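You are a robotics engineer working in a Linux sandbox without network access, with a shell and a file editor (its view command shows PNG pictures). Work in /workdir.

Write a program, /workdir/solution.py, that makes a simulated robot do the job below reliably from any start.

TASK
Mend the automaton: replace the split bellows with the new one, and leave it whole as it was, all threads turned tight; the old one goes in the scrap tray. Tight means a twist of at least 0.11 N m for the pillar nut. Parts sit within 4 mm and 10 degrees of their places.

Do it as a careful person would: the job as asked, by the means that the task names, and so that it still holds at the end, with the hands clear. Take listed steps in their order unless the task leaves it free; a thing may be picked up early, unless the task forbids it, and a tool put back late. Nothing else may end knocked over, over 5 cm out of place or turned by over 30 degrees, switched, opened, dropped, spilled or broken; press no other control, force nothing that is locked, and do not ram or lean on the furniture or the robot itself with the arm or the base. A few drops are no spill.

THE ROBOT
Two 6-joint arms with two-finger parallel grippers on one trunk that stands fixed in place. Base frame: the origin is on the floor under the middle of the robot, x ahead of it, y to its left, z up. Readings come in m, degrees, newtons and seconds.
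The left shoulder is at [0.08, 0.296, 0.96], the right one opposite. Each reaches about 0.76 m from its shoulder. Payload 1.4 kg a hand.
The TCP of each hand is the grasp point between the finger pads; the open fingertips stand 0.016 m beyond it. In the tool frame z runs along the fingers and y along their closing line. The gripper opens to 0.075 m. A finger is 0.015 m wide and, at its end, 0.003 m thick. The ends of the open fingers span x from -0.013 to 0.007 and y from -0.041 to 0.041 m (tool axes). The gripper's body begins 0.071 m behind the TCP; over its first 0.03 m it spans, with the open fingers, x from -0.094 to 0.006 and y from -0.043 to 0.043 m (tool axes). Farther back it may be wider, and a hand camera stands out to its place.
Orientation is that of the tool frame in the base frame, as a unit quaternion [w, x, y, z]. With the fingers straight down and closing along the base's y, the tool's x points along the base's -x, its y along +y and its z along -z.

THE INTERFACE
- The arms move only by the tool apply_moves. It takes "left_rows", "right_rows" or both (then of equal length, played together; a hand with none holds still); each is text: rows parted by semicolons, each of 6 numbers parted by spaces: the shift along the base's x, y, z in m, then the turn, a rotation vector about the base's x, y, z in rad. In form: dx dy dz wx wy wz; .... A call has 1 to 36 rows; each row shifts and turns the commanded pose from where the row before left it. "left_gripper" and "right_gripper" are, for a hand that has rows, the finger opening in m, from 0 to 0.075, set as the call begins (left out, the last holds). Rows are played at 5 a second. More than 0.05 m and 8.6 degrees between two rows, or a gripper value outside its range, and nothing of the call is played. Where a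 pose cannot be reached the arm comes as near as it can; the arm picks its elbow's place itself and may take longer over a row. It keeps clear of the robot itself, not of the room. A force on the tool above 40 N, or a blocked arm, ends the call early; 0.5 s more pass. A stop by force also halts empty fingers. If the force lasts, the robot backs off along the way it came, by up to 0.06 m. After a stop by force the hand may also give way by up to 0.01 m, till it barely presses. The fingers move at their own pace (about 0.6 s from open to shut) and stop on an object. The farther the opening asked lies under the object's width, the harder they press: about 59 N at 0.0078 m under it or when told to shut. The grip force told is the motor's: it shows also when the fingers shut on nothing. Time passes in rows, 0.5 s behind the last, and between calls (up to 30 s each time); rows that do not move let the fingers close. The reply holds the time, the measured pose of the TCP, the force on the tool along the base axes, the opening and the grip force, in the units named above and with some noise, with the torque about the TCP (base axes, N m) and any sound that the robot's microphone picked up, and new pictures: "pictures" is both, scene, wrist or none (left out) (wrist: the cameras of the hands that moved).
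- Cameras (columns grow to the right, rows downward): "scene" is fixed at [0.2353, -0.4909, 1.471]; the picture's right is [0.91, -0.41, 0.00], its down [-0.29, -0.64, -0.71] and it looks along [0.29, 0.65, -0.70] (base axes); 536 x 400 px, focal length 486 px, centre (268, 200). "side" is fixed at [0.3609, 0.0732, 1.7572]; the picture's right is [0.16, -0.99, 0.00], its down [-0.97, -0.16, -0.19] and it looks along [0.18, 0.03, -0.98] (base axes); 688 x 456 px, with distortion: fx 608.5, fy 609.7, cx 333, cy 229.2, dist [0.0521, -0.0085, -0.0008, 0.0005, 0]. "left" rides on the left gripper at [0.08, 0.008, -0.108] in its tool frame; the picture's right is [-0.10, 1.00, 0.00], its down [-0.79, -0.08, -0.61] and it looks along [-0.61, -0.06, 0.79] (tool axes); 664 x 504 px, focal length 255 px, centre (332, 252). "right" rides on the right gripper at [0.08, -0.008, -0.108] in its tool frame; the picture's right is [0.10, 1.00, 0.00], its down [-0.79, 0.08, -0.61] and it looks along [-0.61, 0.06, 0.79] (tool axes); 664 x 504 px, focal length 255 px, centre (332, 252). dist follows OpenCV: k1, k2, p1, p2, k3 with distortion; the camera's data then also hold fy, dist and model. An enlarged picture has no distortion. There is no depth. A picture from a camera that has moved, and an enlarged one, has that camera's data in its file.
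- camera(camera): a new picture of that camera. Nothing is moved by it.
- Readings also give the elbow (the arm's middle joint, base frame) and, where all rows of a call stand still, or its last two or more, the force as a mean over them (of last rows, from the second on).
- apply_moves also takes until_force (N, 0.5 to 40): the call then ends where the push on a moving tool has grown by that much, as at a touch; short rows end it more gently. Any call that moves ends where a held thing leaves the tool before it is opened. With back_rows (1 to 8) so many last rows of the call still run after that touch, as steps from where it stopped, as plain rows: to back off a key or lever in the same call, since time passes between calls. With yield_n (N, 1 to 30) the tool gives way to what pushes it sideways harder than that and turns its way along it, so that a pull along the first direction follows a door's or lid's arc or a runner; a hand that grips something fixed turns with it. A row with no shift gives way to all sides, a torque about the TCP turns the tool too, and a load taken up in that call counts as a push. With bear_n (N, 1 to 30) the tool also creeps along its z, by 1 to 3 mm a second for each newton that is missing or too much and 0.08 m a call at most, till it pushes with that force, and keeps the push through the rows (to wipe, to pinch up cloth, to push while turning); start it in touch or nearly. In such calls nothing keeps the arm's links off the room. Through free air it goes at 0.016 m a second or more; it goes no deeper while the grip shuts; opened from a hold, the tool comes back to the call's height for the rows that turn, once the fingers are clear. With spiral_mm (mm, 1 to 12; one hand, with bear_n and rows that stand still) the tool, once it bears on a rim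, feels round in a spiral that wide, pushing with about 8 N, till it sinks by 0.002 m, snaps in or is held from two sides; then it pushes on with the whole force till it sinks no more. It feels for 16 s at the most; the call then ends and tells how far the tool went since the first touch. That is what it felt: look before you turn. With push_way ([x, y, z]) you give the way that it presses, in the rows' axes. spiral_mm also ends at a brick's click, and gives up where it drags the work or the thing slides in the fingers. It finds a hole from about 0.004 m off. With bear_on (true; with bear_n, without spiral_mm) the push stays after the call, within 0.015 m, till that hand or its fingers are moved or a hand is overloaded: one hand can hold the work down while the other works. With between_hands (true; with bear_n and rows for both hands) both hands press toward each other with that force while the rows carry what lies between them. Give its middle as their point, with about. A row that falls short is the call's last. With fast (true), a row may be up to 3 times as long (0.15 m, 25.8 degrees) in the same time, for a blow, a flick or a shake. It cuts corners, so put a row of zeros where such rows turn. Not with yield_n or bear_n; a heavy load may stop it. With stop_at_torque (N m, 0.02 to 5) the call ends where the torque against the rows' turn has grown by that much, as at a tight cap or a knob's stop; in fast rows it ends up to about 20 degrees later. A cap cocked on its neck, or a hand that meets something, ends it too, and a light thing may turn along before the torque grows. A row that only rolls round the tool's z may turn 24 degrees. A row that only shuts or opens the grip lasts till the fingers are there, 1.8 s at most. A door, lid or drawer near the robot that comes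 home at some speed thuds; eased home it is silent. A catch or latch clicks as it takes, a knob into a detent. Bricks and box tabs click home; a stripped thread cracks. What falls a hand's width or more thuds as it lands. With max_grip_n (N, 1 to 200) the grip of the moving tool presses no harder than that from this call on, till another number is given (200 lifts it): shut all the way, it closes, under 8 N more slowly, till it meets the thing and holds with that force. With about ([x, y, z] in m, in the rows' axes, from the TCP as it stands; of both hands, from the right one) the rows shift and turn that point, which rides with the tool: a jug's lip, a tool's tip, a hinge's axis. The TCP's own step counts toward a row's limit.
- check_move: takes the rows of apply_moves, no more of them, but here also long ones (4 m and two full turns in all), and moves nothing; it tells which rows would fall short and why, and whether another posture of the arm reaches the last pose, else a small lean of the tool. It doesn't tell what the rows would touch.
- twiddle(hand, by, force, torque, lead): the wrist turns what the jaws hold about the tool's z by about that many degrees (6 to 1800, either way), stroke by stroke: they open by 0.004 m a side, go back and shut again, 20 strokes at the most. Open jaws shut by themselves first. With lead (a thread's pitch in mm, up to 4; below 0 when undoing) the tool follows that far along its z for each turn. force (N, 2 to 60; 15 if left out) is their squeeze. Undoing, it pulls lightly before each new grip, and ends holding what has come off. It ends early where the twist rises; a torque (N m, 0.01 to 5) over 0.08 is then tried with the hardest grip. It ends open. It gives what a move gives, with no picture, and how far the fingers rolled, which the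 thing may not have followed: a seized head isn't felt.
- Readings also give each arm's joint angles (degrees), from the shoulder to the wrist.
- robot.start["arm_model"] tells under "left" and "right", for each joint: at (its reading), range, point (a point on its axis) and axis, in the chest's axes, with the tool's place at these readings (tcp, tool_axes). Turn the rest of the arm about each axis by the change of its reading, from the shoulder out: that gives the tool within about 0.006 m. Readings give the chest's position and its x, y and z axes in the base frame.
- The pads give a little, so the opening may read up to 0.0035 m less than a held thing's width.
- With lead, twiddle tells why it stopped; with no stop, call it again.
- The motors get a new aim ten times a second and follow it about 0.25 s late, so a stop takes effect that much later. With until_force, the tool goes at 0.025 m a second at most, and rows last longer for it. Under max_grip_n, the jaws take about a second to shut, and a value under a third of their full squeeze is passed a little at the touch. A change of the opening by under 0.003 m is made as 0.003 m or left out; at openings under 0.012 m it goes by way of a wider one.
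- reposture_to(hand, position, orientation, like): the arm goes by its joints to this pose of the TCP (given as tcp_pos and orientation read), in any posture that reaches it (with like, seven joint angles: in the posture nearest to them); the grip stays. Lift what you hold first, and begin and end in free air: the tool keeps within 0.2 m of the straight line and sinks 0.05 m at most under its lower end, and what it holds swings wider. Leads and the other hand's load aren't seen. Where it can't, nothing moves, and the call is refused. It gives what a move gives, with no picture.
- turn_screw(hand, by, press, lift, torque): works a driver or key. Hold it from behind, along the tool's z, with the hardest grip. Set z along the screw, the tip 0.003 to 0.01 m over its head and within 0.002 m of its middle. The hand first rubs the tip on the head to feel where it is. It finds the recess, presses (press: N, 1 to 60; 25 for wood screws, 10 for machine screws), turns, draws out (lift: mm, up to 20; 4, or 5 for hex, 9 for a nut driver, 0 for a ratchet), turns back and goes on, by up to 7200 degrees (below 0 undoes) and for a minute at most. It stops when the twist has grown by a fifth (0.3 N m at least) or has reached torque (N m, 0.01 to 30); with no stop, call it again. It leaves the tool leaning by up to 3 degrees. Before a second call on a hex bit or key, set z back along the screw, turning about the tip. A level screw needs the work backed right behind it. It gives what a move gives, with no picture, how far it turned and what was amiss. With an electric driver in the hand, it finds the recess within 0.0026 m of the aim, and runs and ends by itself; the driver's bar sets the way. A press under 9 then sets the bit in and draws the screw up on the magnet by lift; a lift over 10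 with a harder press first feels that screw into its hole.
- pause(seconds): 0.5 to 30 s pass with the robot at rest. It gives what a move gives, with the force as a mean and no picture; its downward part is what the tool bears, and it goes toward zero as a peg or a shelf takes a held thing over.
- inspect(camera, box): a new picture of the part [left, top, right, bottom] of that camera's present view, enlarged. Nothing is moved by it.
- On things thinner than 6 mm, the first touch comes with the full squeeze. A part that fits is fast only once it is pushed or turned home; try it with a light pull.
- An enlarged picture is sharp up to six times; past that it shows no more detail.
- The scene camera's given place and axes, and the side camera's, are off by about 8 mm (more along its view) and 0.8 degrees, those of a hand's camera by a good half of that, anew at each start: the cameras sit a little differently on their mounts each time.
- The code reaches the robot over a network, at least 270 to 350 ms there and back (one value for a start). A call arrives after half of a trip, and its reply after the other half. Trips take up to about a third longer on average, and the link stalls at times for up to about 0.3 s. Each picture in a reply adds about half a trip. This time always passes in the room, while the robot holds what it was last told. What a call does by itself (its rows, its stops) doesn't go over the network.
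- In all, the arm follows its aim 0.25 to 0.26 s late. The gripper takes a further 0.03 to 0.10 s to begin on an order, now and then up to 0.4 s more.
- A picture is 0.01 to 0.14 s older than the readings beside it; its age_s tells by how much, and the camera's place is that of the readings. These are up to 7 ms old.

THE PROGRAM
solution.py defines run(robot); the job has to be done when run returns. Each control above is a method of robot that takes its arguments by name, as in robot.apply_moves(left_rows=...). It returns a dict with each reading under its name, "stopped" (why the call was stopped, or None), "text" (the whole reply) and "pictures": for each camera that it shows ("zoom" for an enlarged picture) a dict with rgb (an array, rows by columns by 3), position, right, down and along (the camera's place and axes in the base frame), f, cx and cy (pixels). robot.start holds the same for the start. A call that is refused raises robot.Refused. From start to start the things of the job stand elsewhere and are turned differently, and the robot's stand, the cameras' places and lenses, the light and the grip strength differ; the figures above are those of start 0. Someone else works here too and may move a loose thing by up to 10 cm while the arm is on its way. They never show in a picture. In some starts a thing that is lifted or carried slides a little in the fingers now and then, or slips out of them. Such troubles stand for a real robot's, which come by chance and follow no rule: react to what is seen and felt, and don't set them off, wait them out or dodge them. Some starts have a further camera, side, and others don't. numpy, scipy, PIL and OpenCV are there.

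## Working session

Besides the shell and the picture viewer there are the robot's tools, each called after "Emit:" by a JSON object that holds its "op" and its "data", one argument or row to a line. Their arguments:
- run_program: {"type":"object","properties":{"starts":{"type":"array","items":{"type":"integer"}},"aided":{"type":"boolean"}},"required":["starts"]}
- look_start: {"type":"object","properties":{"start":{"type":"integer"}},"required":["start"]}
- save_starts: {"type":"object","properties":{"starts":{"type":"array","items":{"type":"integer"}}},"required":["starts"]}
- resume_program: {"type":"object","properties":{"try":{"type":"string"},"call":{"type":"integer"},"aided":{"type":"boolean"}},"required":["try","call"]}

Start 0 reads:
time_s: 0.0
left_tcp_pos: [0.3158, 0.2327, 0.9804]
left_orientation: [-0.008, 0.0, 1.0, -0.002]
left_force: [-0.4, 0.2, 0.5]
left_torque: [-0.01, -0.02, 0.01]
left_finger_gap: 0.075
left_grasp_force: 0.0
left_joint angles: [12.4, 8.4, 0.0, 95.7, 76.8, 89.5, 12.4]
left_elbow: [0.1169, 0.287, 1.221]
right_tcp_pos: [0.2706, -0.0306, 0.9807]
right_orientation: [-0.001, -0.001, 1.0, 0.001]
right_force: [-0.5, 0.1, 0.3]
right_torque: [0.0, -0.02, 0.02]
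right_finger_gap: 0.075
right_grasp_force: 0.0
right_joint angles: [46.5, 22.0, 0.0, 78.1, 79.9, 89.8, 46.4]
right_elbow: [0.1419, -0.214, 1.205]
chest position: [0.0001, -0.0002, 0.9599]
chest axes: [[1.0, -0.0002, 0.0], [0.0002, 1.0, 0.0], [0.0, 0.0, 1.0]]
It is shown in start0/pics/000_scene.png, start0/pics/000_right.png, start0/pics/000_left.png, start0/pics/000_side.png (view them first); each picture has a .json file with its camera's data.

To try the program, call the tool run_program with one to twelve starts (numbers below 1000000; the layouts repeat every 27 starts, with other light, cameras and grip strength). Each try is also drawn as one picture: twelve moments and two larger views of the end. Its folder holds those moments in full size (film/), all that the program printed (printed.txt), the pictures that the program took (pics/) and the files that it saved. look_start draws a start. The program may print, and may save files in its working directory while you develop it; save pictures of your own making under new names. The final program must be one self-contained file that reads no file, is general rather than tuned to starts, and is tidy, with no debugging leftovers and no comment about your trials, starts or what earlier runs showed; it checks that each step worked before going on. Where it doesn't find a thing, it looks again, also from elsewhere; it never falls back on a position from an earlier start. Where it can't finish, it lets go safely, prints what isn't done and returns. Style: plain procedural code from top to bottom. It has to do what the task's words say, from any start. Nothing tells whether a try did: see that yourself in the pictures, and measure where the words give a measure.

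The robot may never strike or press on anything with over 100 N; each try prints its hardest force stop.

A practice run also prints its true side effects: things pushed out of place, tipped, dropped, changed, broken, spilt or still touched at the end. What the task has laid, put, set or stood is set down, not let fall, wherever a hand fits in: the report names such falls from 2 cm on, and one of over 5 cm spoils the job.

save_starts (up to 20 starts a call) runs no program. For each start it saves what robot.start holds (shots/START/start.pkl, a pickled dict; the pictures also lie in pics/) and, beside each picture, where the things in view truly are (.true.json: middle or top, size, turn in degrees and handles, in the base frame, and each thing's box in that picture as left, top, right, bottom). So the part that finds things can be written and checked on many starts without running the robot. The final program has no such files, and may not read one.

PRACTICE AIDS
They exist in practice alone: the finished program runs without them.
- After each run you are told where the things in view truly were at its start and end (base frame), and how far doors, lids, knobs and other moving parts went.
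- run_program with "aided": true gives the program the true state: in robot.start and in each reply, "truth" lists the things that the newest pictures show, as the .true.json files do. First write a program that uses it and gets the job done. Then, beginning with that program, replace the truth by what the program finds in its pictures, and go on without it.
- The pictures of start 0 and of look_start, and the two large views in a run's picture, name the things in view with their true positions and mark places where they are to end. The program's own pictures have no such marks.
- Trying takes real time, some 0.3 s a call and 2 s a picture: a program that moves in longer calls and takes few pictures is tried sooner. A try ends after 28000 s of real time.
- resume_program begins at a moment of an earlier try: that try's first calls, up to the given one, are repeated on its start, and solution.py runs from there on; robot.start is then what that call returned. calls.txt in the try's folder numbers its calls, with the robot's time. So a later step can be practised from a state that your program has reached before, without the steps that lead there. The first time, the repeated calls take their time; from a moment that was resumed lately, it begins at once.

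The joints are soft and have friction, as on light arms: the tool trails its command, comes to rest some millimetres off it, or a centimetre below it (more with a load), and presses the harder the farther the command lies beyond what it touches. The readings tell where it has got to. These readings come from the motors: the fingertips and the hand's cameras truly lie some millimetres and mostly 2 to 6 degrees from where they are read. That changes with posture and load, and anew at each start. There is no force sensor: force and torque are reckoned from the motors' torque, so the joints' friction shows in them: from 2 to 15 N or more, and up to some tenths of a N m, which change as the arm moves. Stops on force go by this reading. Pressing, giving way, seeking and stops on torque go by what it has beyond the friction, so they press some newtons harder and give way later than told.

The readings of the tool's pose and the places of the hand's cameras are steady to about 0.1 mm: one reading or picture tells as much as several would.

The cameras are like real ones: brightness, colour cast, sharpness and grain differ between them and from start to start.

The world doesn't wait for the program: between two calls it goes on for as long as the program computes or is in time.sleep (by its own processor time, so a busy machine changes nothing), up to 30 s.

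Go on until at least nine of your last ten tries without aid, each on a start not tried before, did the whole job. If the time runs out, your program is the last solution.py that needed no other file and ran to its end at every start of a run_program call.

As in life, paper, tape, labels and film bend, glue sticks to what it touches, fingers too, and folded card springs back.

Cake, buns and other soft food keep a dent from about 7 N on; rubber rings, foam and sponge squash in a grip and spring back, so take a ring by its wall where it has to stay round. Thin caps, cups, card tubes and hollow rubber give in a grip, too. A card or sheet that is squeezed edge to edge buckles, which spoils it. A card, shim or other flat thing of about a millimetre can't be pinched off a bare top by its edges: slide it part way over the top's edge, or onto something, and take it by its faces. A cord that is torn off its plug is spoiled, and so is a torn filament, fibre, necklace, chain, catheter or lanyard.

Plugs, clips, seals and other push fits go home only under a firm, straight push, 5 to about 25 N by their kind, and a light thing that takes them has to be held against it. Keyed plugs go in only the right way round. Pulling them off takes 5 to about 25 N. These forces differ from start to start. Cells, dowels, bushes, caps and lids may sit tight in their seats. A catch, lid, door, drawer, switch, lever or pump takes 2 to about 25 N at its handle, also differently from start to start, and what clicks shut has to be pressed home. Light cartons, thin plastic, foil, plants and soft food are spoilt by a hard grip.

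```bash
cd /workdir; ls -laR . | head -50; cat start0/pics/*.json; nproc; python3 -c "import cv2, scipy, numpy; print(cv2.__version__, scipy.__version__, numpy.__version__)"
```

```text
.:
total 16
drwxr-xr-x  4 agent agent 4096 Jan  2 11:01 .
drwxr-xr-x 22 root  root  4096 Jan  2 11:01 ..
drwxr-xr-x  2 agent agent 4096 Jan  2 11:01 pics
drwxr-xr-x  3 agent agent 4096 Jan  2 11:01 start0

./pics:
total 8
drwxr-xr-x 2 agent agent 4096 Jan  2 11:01 .
drwxr-xr-x 4 agent agent 4096 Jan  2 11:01 ..

./start0:
total 12
drwxr-xr-x 3 agent agent 4096 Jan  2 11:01 .
drwxr-xr-x 4 agent agent 4096 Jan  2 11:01 ..
drwxr-xr-x 2 agent agent 4096 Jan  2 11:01 pics

./start0/pics:
total 1564
drwxr-xr-x 2 agent agent   4096 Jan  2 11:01 .
drwxr-xr-x 3 agent agent   4096 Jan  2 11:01 ..
-rw-r--r-- 1 agent agent    194 Jan  1  1970 000_left.json
-rw-r--r-- 1 agent agent 401729 Jan  1  1970 000_left.png
-rw-r--r-- 1 agent agent    199 Jan  1  1970 000_right.json
-rw-r--r-- 1 agent agent 462395 Jan  1  1970 000_right.png
-rw-r--r-- 1 agent agent    198 Jan  1  1970 000_scene.json
-rw-r--r-- 1 agent agent 348779 Jan  1  1970 000_scene.png
-rw-r--r-- 1 agent agent    277 Jan  1  1970 000_side.json
-rw-r--r-- 1 agent agent 354953 Jan  1  1970 000_side.png
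{"position": [0.2375, 0.2403, 1.0899], "right": [0.0976, 0.9952, -0.0073], "down": [0.7966, -0.0738, 0.6], "along": [0.5965, -0.0643, -0.8], "f": 254.7, "cx": 332.0, "cy": 252.0, "age_s": 0.044}{"position": [0.1916, -0.0389, 1.0884], "right": [-0.0994, 0.9951, 0.0018], "down": [0.7883, 0.0775, 0.6104], "along": [0.6072, 0.0621, -0.7921], "f": 254.7, "cx": 332.0, "cy": 252.0, "age_s": 0.019}{"position": [0.2353, -0.4909, 1.471], "right": [0.9136, -0.4065, 0.0], "down": [-0.2865, -0.6438, -0.7095], "along": [0.2884, 0.6483, -0.7047], "f": 486.3, "cx": 268.0, "cy": 200.0, "age_s": 0.108}{"position": [0.3609, 0.0732, 1.7572], "right": [0.1613, -0.9869, 0.0], "down": [-0.9698, -0.1585, -0.1854], "along": [0.1829, 0.0299, -0.9827], "f": 608.5, "cx": 333.0, "cy": 229.2, "fy": 609.7, "dist": [0.0521, -0.0085, -0.0008, 0.0005, 0], "model": "radial", "age_s": 0.107}2
4.12.0 1.16.1 2.3.5
```

View /workdir/start0/pics/000_scene.png

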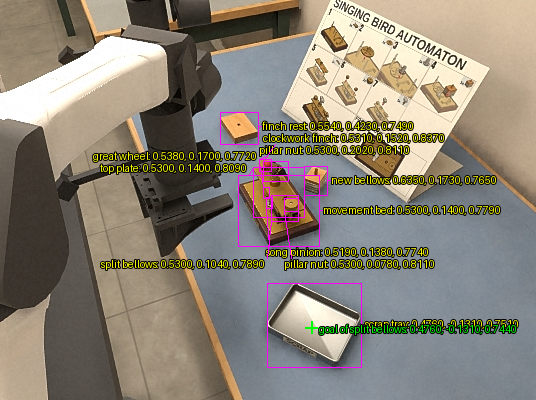

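View /workdir/start0/pics/000_side.png

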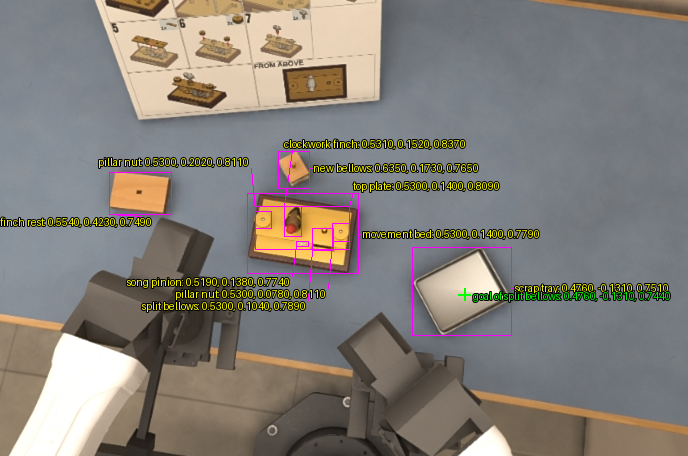

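View /workdir/start0/pics/000_left.png

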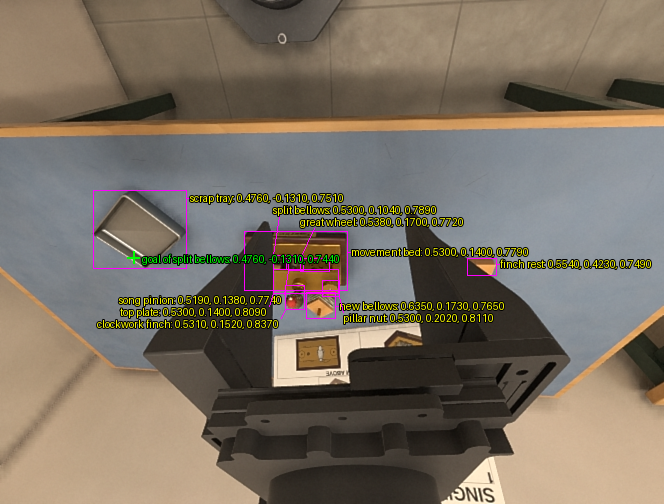

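View /workdir/start0/pics/000_right.png

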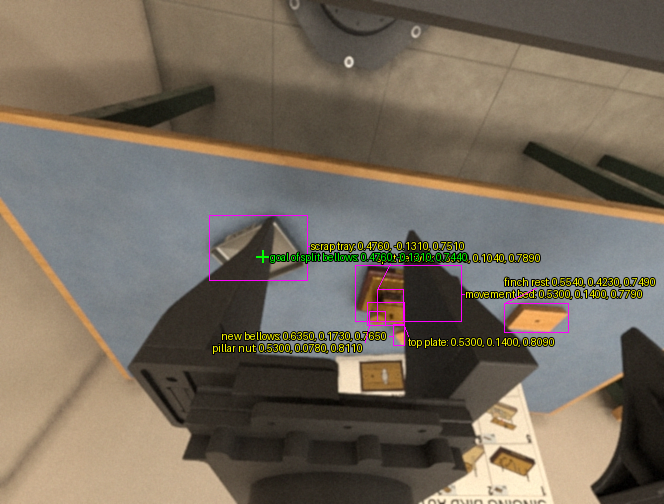

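Emit:
{"op": "save_starts", "data": {
  "starts": [0,1,2,3,4,5,6,7,8,9,10,11,12,13,14,15,16,17,18,19]
}}

```text
shots/0: start.pkl, pics/000_scene.true.json, pics/000_right.true.json, pics/000_left.true.json, pics/000_side.true.json
shots/1: start.pkl, pics/000_scene.true.json, pics/000_right.true.json, pics/000_left.true.json, pics/000_side.true.json
shots/2: start.pkl, pics/000_scene.true.json, pics/000_right.true.json, pics/000_left.true.json, pics/000_side.true.json
shots/3: start.pkl, pics/000_scene.true.json, pics/000_right.true.json, pics/000_left.true.json, pics/000_side.true.json
shots/4: start.pkl, pics/000_scene.true.json, pics/000_right.true.json, pics/000_left.true.json, pics/000_side.true.json
shots/5: start.pkl, pics/000_scene.true.json, pics/000_right.true.json, pics/000_left.true.json, pics/000_side.true.json
shots/6: start.pkl, pics/000_scene.true.json, pics/000_right.true.json, pics/000_left.true.json, pics/000_side.true.json
shots/7: start.pkl, pics/000_scene.true.json, pics/000_right.true.json, pics/000_left.true.json, pics/000_side.true.json
shots/8: start.pkl, pics/000_scene.true.json, pics/000_right.true.json, pics/000_left.true.json, pics/000_side.true.json
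shots/9: start.pkl, pics/000_scene.true.json, pics/000_right.true.json, pics/000_left.true.json, pics/000_side.true.json
shots/10: start.pkl, pics/000_scene.true.json, pics/000_right.true.json, pics/000_left.true.json, pics/000_side.true.json
shots/11: start.pkl, pics/000_scene.true.json, pics/000_right.true.json, pics/000_left.true.json, pics/000_side.true.json
shots/12: start.pkl, pics/000_scene.true.json, pics/000_right.true.json, pics/000_left.true.json, pics/000_side.true.json
shots/13: start.pkl, pics/000_scene.true.json, pics/000_right.true.json, pics/000_left.true.json, pics/000_side.true.json
shots/14: start.pkl, pics/000_scene.true.json, pics/000_right.true.json, pics/000_left.true.json, pics/000_side.true.json
shots/15: start.pkl, pics/000_scene.true.json, pics/000_right.true.json, pics/000_left.true.json, pics/000_side.true.json
shots/16: start.pkl, pics/000_scene.true.json, pics/000_right.true.json, pics/000_left.true.json, pics/000_side.true.json
shots/17: start.pkl, pics/000_scene.true.json, pics/000_right.true.json, pics/000_left.true.json, pics/000_side.true.json
shots/18: start.pkl, pics/000_scene.true.json, pics/000_right.true.json, pics/000_left.true.json, pics/000_side.true.json
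shots/19: start.pkl, pics/000_scene.true.json, pics/000_right.true.json, pics/000_left.true.json, pics/000_side.true.json
```

```bash
cd /workdir; cat > solution.py <<'EOF'
def run(robot):
    print({k:v for k,v in robot.start.items() if k!='pictures'})
    r=robot.inspect(camera='scene', box=[280,0,500,200]); print(r['text'])
    r=robot.inspect(camera='scene', box=[290,0,400,90])
    r=robot.inspect(camera='scene', box=[380,40,490,130])
    r=robot.inspect(camera='scene', box=[280,70,390,160])
    r=robot.inspect(camera='scene', box=[340,110,450,200])
    r=robot.inspect(camera='scene', box=[225,150,345,250])
    r=robot.inspect(camera='side', box=[240,140,370,280])
    r=robot.inspect(camera='side', box=[100,0,250,120])
    r=robot.inspect(camera='side', box=[240,0,390,120])
    r=robot.inspect(camera='left', box=[240,220,360,330])
    r=robot.inspect(camera='side', box=[100,160,190,230])
EOF
```

```text
(no output)
```

Emit:
{"op": "run_program", "data": {
  "starts": [0],
  "aided": true
}}

```text
start 0: the program ran to its end; ended at 6 s after 11 calls; force stops 0; side effects: none; picture: runs/002_start0/film.png
truly, at the start (base frame, m): great wheel middle [0.538, 0.17, 0.772], turned -90.0 degrees; song pinion middle [0.519, 0.138, 0.774], turned -90.0 degrees; new bellows middle [0.635, 0.173, 0.765], turned 129.0 degrees; top plate middle [0.53, 0.14, 0.809], turned -90.0 degrees; pillar nut middle [0.53, 0.202, 0.811], turned -90.0 degrees; pillar nut middle [0.53, 0.078, 0.811], turned -90.0 degrees; clockwork finch middle [0.531, 0.152, 0.837], turned -90.0 degrees; split bellows middle [0.53, 0.104, 0.789], turned -90.0 degrees; scrap top [0.476, -0.131, 0.744], turned -54.0 degrees; scrap tray middle [0.476, -0.131, 0.751],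 turned -54.0 degrees; movement bed middle [0.53, 0.14, 0.779], turned -90.0 degrees; finch rest middle [0.554, 0.423, 0.749], turned -87.0 degrees
truly, at the end (base frame, m): great wheel middle [0.538, 0.17, 0.772], turned -90.0 degrees; song pinion middle [0.519, 0.138, 0.774], turned -90.0 degrees; new bellows middle [0.635, 0.173, 0.765], turned 129.0 degrees; top plate middle [0.53, 0.14, 0.809], turned -90.0 degrees; pillar nut middle [0.53, 0.202, 0.811], turned -90.0 degrees; pillar nut middle [0.53, 0.078, 0.811], turned -90.0 degrees; clockwork finch middle [0.531, 0.152, 0.837], turned -90.0 degrees; split bellows middle [0.53, 0.104, 0.789], turned -90.0 degrees; scrap top [0.476, -0.131, 0.744], turned -54.0 degrees; scrap tray middle [0.476, -0.131, 0.751], turned -54.0 degrees; movement bed middle [0.53, 0.14, 0.779], turned -90.0 degrees; finch rest middle [0.554, 0.423, 0.749], turned -87.0 degrees
], 'yaw': -90.0, 'tilt': 0, 'foot_top_z': [0.804, 0.819]}, {'name': 'pillar nut', 'centre': [0.53, 0.078, 0.811], 'size': [0.025, 0.025, 0.015], 'yaw': -90.0, 'tilt': 0, 'foot_top_z': [0.804, 0.819]}, {'name': 'clockwork finch', 'centre': [0.531, 0.152, 0.837], 'size': [0.022, 0.054, 0.061], 'yaw': -90.0, 'tilt': 0, 'foot_top_z': [0.806, 0.867]}, {'name': 'split bellows', 'centre': [0.53, 0.104, 0.789], 'size': [0.034, 0.044, 0.051], 'yaw': -90.0, 'tilt': 0, 'foot_top_z': [0.764, 0.815]}, {'name': 'scrap', 'top': [0.476, -0.131, 0.744], 'size': [0.124, 0.094], 'yaw': -54.0}, {'name': 'scrap tray', 'centre': [0.476, -0.131, 0.751], 'size': [0.13, 0.1, 0.022], 'yaw': -54.0, 'tilt': 0, 'foot_top_z': [0.74, 0.762]}, {'name': 'movement bed', 'centre': [0.53, 0.14, 0.779], 'size': [0.17, 0.11, 0.078], 'yaw': -90.0, 'tilt': 0, 'foot_top_z': [0.74, 0.818]}, {'name':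 'finch rest', 'centre': [0.554, 0.423, 0.749], 'size': [0.09, 0.06, 0.018], 'yaw': -87.0, 'tilt': 0, 'foot_top_z': [0.74, 0.758]}], 'arm_model': {'left': {'at': [12.37, 8.37, 0.01, 95.66, 76.79, 89.49, 12.37], 'range': [[-148.0, 173.0], [-88.0, 118.0], [0.0, 0.0], [2.0, 175.0], [-88.0, 88.0], [2.0, 178.0], [-118.0, 118.0]], 'point': [[0.06, 0.3, -0.0409], [0.0795, 0.2957, 0.0], [0.0795, 0.2957, 0.0], [0.1171, 0.2875, 0.2612], [0.3634, 0.2334, 0.26], [0.401, 0.2252, 0.1855], [0.3619, 0.2335, 0.1507]], 'axis': [[0.0, 0.0, -1.0], [0.2143, 0.9768, 0.0], [0.0, 0.0, 0.0], [0.2143, 0.9768, 0.0], [0.2143, 0.9768, 0.0], [0.9767, -0.2142, -0.0142], [0.0158, 0.0057, 0.9999]], 'slides': [False, False, False, False, False, False, False], 'tcp': [0.3158, 0.2327, 0.0204], 'tool_axes': [[-0.9999, 0.0001, 0.0158], [0.0, 1.0, -0.0057], [-0.0158, -0.0057, -0.9999]]}, 'right': {'at': [46.54, 22.04, 0.0, 78.09, 79.88, 89.82, 46.43], 'range': [[-148.0, 173.0], [-88.0, 118.0], [0.0, 0.0], [2.0, 175.0], [-88.0, 88.0], [2.0, 178.0], [-118.0, 118.0]], 'point': [[0.06, -0.3, -0.0409], [0.0737, -0.2855, 0.0], [0.0737, -0.2855, 0.0], [0.1419, -0.2136, 0.2447], [0.315, -0.0308, 0.2607], [0.3422, -0.0022, 0.1867], [0.315, -0.0308, 0.1514]], 'axis': [[0.0, 0.0, 1.0], [-0.7259, 0.6878, 0.0], [0.0, 0.0, 0.0], [-0.7259, 0.6878, 0.0], [-0.7259, 0.6878, 0.0], [-0.6878, -0.7259, 0.0001], [-0.0024, 0.0021, -1.0]], 'slides': [False, False, False, False, False, False, False], 'tcp': [0.2706, -0.0306, 0.0205], 'tool_axes': [[-1.0, -0.002, 0.0024], [-0.002, 1.0, 0.0021], [-0.0024, 0.0021, -1.0]]}}}
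2.00 times; it has an f, cx and cy of its own
```

```bash
cd /workdir; ls -R runs/002_start0; cat runs/002_start0/printed.txt; cat runs/002_start0/calls.txt; cat shots/0/pics/000_scene.true.json
```

```text
runs/002_start0:
calls.txt
film
film.png
pics
printed.txt
solution.py

runs/002_start0/film:
00_0s.png
01_0s.png
02_0s.png
03_6s.png
04_6s.png
05_6s.png
06_6s.png
07_6s.png
08_6s.png
09_6s.png
10_6s.png
11_6s.png

runs/002_start0/pics:
000_left.json
000_left.png
000_right.json
000_right.png
000_scene.json
000_scene.png
000_side.json
000_side.png
001_zoom.json
001_zoom.png
002_zoom.json
002_zoom.png
003_zoom.json
003_zoom.png
004_zoom.json
004_zoom.png
005_zoom.json
005_zoom.png
006_zoom.json
006_zoom.png
007_zoom.json
007_zoom.png
008_zoom.json
008_zoom.png
009_zoom.json
009_zoom.png
010_zoom.json
010_zoom.png
011_zoom.json
011_zoom.png
{'stopped': None, 'text': 'time_s: 0.0\nleft_tcp_pos: [0.3158, 0.2327, 0.9804]\nleft_orientation: [-0.008, 0.0, 1.0, -0.002]\nleft_force: [-0.4, 0.2, 0.5]\nleft_torque: [-0.01, -0.02, 0.01]\nleft_finger_gap: 0.075\nleft_grasp_force: 0.0\nleft_joint angles: [12.4, 8.4, 0.0, 95.7, 76.8, 89.5, 12.4]\nleft_elbow: [0.1169, 0.287, 1.221]\nright_tcp_pos: [0.2706, -0.0306, 0.9807]\nright_orientation: [-0.001, -0.001, 1.0, 0.001]\nright_force: [-0.5, 0.1, 0.3]\nright_torque: [0.0, -0.02, 0.02]\nright_finger_gap: 0.075\nright_grasp_force: 0.0\nright_joint angles: [46.5, 22.0, 0.0, 78.1, 79.9, 89.8, 46.4]\nright_elbow: [0.1419, -0.214, 1.205]\nchest position: [0.0001, -0.0002, 0.9599]\nchest axes: [[1.0, -0.0002, 0.0], [0.0002, 1.0, 0.0], [0.0, 0.0, 1.0]]', 'time_s': 0.0, 'left_tcp_pos': [0.3158, 0.2327, 0.9804], 'left_orientation': [-0.008, 0.0, 1.0, -0.002], 'left_force': [-0.4, 0.2, 0.5], 'left_torque': [-0.01, -0.02, 0.01], 'left_finger_gap':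 0.075, 'left_grasp_force': 0.0, 'left_joint angles': [12.4, 8.4, 0.0, 95.7, 76.8, 89.5, 12.4], 'left_elbow': [0.1169, 0.287, 1.221], 'right_tcp_pos': [0.2706, -0.0306, 0.9807], 'right_orientation': [-0.001, -0.001, 1.0, 0.001], 'right_force': [-0.5, 0.1, 0.3], 'right_torque': [0.0, -0.02, 0.02], 'right_finger_gap': 0.075, 'right_grasp_force': 0.0, 'right_joint angles': [46.5, 22.0, 0.0, 78.1, 79.9, 89.8, 46.4], 'right_elbow': [0.1419, -0.214, 1.205], 'chest position': [0.0001, -0.0002, 0.9599], 'chest axes': [[1.0, -0.0002, 0.0], [0.0002, 1.0, 0.0], [0.0, 0.0, 1.0]], 'truth': [{'name': 'great wheel', 'centre': [0.538, 0.17, 0.772], 'size': [0.048, 0.048, 0.016], 'yaw': -90.0, 'tilt': 0, 'foot_top_z': [0.764, 0.78]}, {'name': 'song pinion', 'centre': [0.519, 0.138, 0.774], 'size': [0.023, 0.023, 0.02], 'yaw': -90.0, 'tilt': 0, 'foot_top_z': [0.764, 0.784]}, {'name': 'new bellows', 'centre': [0.635, 0.173, 0.765], 'size': [0.034, 0.044, 0.051], 'yaw': 129.0, 'tilt': 0, 'foot_top_z': [0.74, 0.791]}, {'name': 'top plate', 'centre': [0.53, 0.14, 0.809], 'size': [0.145, 0.046, 0.018], 'yaw': -90.0, 'tilt': 0, 'foot_top_z': [0.8, 0.818]}, {'name': 'pillar nut', 'centre': [0.53, 0.202, 0.811], 'size': [0.025, 0.025, 0.015], 'yaw': -90.0, 'tilt': 0, 'foot_top_z': [0.804, 0.819]}, {'name': 'pillar nut', 'centre': [0.53, 0.078, 0.811], 'size': [0.025, 0.025, 0.015], 'yaw': -90.0, 'tilt': 0, 'foot_top_z': [0.804, 0.819]}, {'name': 'clockwork finch', 'centre': [0.531, 0.152, 0.837], 'size': [0.022, 0.054, 0.061], 'yaw': -90.0, 'tilt': 0, 'foot_top_z': [0.806, 0.867]}, {'name': 'split bellows', 'centre': [0.53, 0.104, 0.789], 'size': [0.034, 0.044, 0.051], 'yaw': -90.0, 'tilt': 0, 'foot_top_z': [0.764, 0.815]}, {'name': 'scrap', 'top': [0.476, -0.131, 0.744], 'size': [0.124, 0.094],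 'yaw': -54.0}, {'name': 'scrap tray', 'centre': [0.476, -0.131, 0.751], 'size': [0.13, 0.1, 0.022], 'yaw': -54.0, 'tilt': 0, 'foot_top_z': [0.74, 0.762]}, {'name': 'movement bed', 'centre': [0.53, 0.14, 0.779], 'size': [0.17, 0.11, 0.078], 'yaw': -90.0, 'tilt': 0, 'foot_top_z': [0.74, 0.818]}, {'name': 'finch rest', 'centre': [0.554, 0.423, 0.749], 'size': [0.09, 0.06, 0.018], 'yaw': -87.0, 'tilt': 0, 'foot_top_z': [0.74, 0.758]}], 'arm_model': {'left': {'at': [12.37, 8.37, 0.01, 95.66, 76.79, 89.49, 12.37], 'range': [[-148.0, 173.0], [-88.0, 118.0], [0.0, 0.0], [2.0, 175.0], [-88.0, 88.0], [2.0, 178.0], [-118.0, 118.0]], 'point': [[0.06, 0.3, -0.0409], [0.0795, 0.2957, 0.0], [0.0795, 0.2957, 0.0], [0.1171, 0.2875, 0.2612], [0.3634, 0.2334, 0.26], [0.401, 0.2252, 0.1855], [0.3619, 0.2335, 0.1507]], 'axis': [[0.0, 0.0, -1.0], [0.2143, 0.9768, 0.0], [0.0, 0.0, 0.0], [0.2143, 0.9768, 0.0], [0.2143, 0.9768, 0.0], [0.9767, -0.2142, -0.0142], [0.0158, 0.0057, 0.9999]], 'slides': [False, False, False, False, False, False, False], 'tcp': [0.3158, 0.2327, 0.0204], 'tool_axes': [[-0.9999, 0.0001, 0.0158], [0.0, 1.0, -0.0057], [-0.0158, -0.0057, -0.9999]]}, 'right': {'at': [46.54, 22.04, 0.0, 78.09, 79.88, 89.82, 46.43], 'range': [[-148.0, 173.0], [-88.0, 118.0], [0.0, 0.0], [2.0, 175.0], [-88.0, 88.0], [2.0, 178.0], [-118.0, 118.0]], 'point': [[0.06, -0.3, -0.0409], [0.0737, -0.2855, 0.0], [0.0737, -0.2855, 0.0], [0.1419, -0.2136, 0.2447], [0.315, -0.0308, 0.2607], [0.3422, -0.0022, 0.1867], [0.315, -0.0308, 0.1514]], 'axis': [[0.0, 0.0, 1.0], [-0.7259, 0.6878, 0.0], [0.0, 0.0, 0.0], [-0.7259, 0.6878, 0.0], [-0.7259, 0.6878, 0.0], [-0.6878, -0.7259, 0.0001], [-0.0024, 0.0021, -1.0]], 'slides': [False, False, False, False, False, False, False], 'tcp': [0.2706, -0.0306, 0.0205], 'tool_axes':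 [[-1.0, -0.002, 0.0024], [-0.002, 1.0, 0.0021], [-0.0024, 0.0021, -1.0]]}}}
2.00 times; it has an f, cx and cy of its own
1 0.2 s inspect
2 0.8 s inspect
3 1.3 s inspect
4 1.8 s inspect
5 2.3 s inspect
6 2.9 s inspect
7 3.4 s inspect
8 3.9 s inspect
9 4.5 s inspect
10 5.0 s inspect
11 5.5 s inspect
{"time_s": 0.0, "things": [{"name": "great wheel", "centre": [0.538, 0.17, 0.772], "size": [0.048, 0.048, 0.016], "yaw": -90.0, "tilt": 0, "foot_top_z": [0.764, 0.78], "box": [263, 187, 269, 198]}, {"name": "song pinion", "centre": [0.519, 0.138, 0.774], "size": [0.023, 0.023, 0.02], "yaw": -90.0, "tilt": 0, "foot_top_z": [0.764, 0.784], "box": [266, 197, 272, 208]}, {"name": "new bellows", "centre": [0.635, 0.173, 0.765], "size": [0.034, 0.044, 0.051], "yaw": 129.0, "tilt": 0, "foot_top_z": [0.74, 0.791], "box": [304, 166, 327, 195]}, {"name": "top plate", "centre": [0.53, 0.14, 0.809], "size": [0.145, 0.046, 0.018], "yaw": -90.0, "tilt": 0, "foot_top_z": [0.8, 0.818], "box": [253, 167, 304, 217]}, {"name": "pillar nut", "centre": [0.53, 0.202, 0.811], "size": [0.025, 0.025, 0.015], "yaw": -90.0, "tilt": 0, "foot_top_z": [0.804, 0.819], "box": [259, 159, 271, 171]}, {"name": "pillar nut", "centre": [0.53, 0.078, 0.811], "size": [0.025, 0.025, 0.015], "yaw": -90.0, "tilt": 0, "foot_top_z": [0.804, 0.819], "box": [284, 198, 298, 211]}, {"name": "clockwork finch", "centre": [0.531, 0.152, 0.837], "size": [0.022, 0.054, 0.061], "yaw": -90.0, "tilt": 0, "foot_top_z": [0.806, 0.867], "box": [263, 161, 288, 181]}, {"name": "split bellows", "centre": [0.53, 0.104, 0.789], "size": [0.034, 0.044, 0.051], "yaw": -90.0, "tilt": 0, "foot_top_z": [0.764, 0.815], "box": [271, 195, 298, 221]}, {"name": "scrap", "top": [0.476, -0.131, 0.744], "size": [0.124, 0.094], "yaw": -54.0}, {"name": "scrap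 tray", "centre": [0.476, -0.131, 0.751], "size": [0.13, 0.1, 0.022], "yaw": -54.0, "tilt": 0, "foot_top_z": [0.74, 0.762], "box": [267, 283, 361, 367]}, {"name": "movement bed", "centre": [0.53, 0.14, 0.779], "size": [0.17, 0.11, 0.078], "yaw": -90.0, "tilt": 0, "foot_top_z": [0.74, 0.818], "box": [238, 175, 319, 246]}, {"name": "finch rest", "centre": [0.554, 0.423, 0.749], "size": [0.09, 0.06, 0.018], "yaw": -87.0, "tilt": 0, "foot_top_z": [0.74, 0.758], "box": [220, 112, 258, 144]}]}
```

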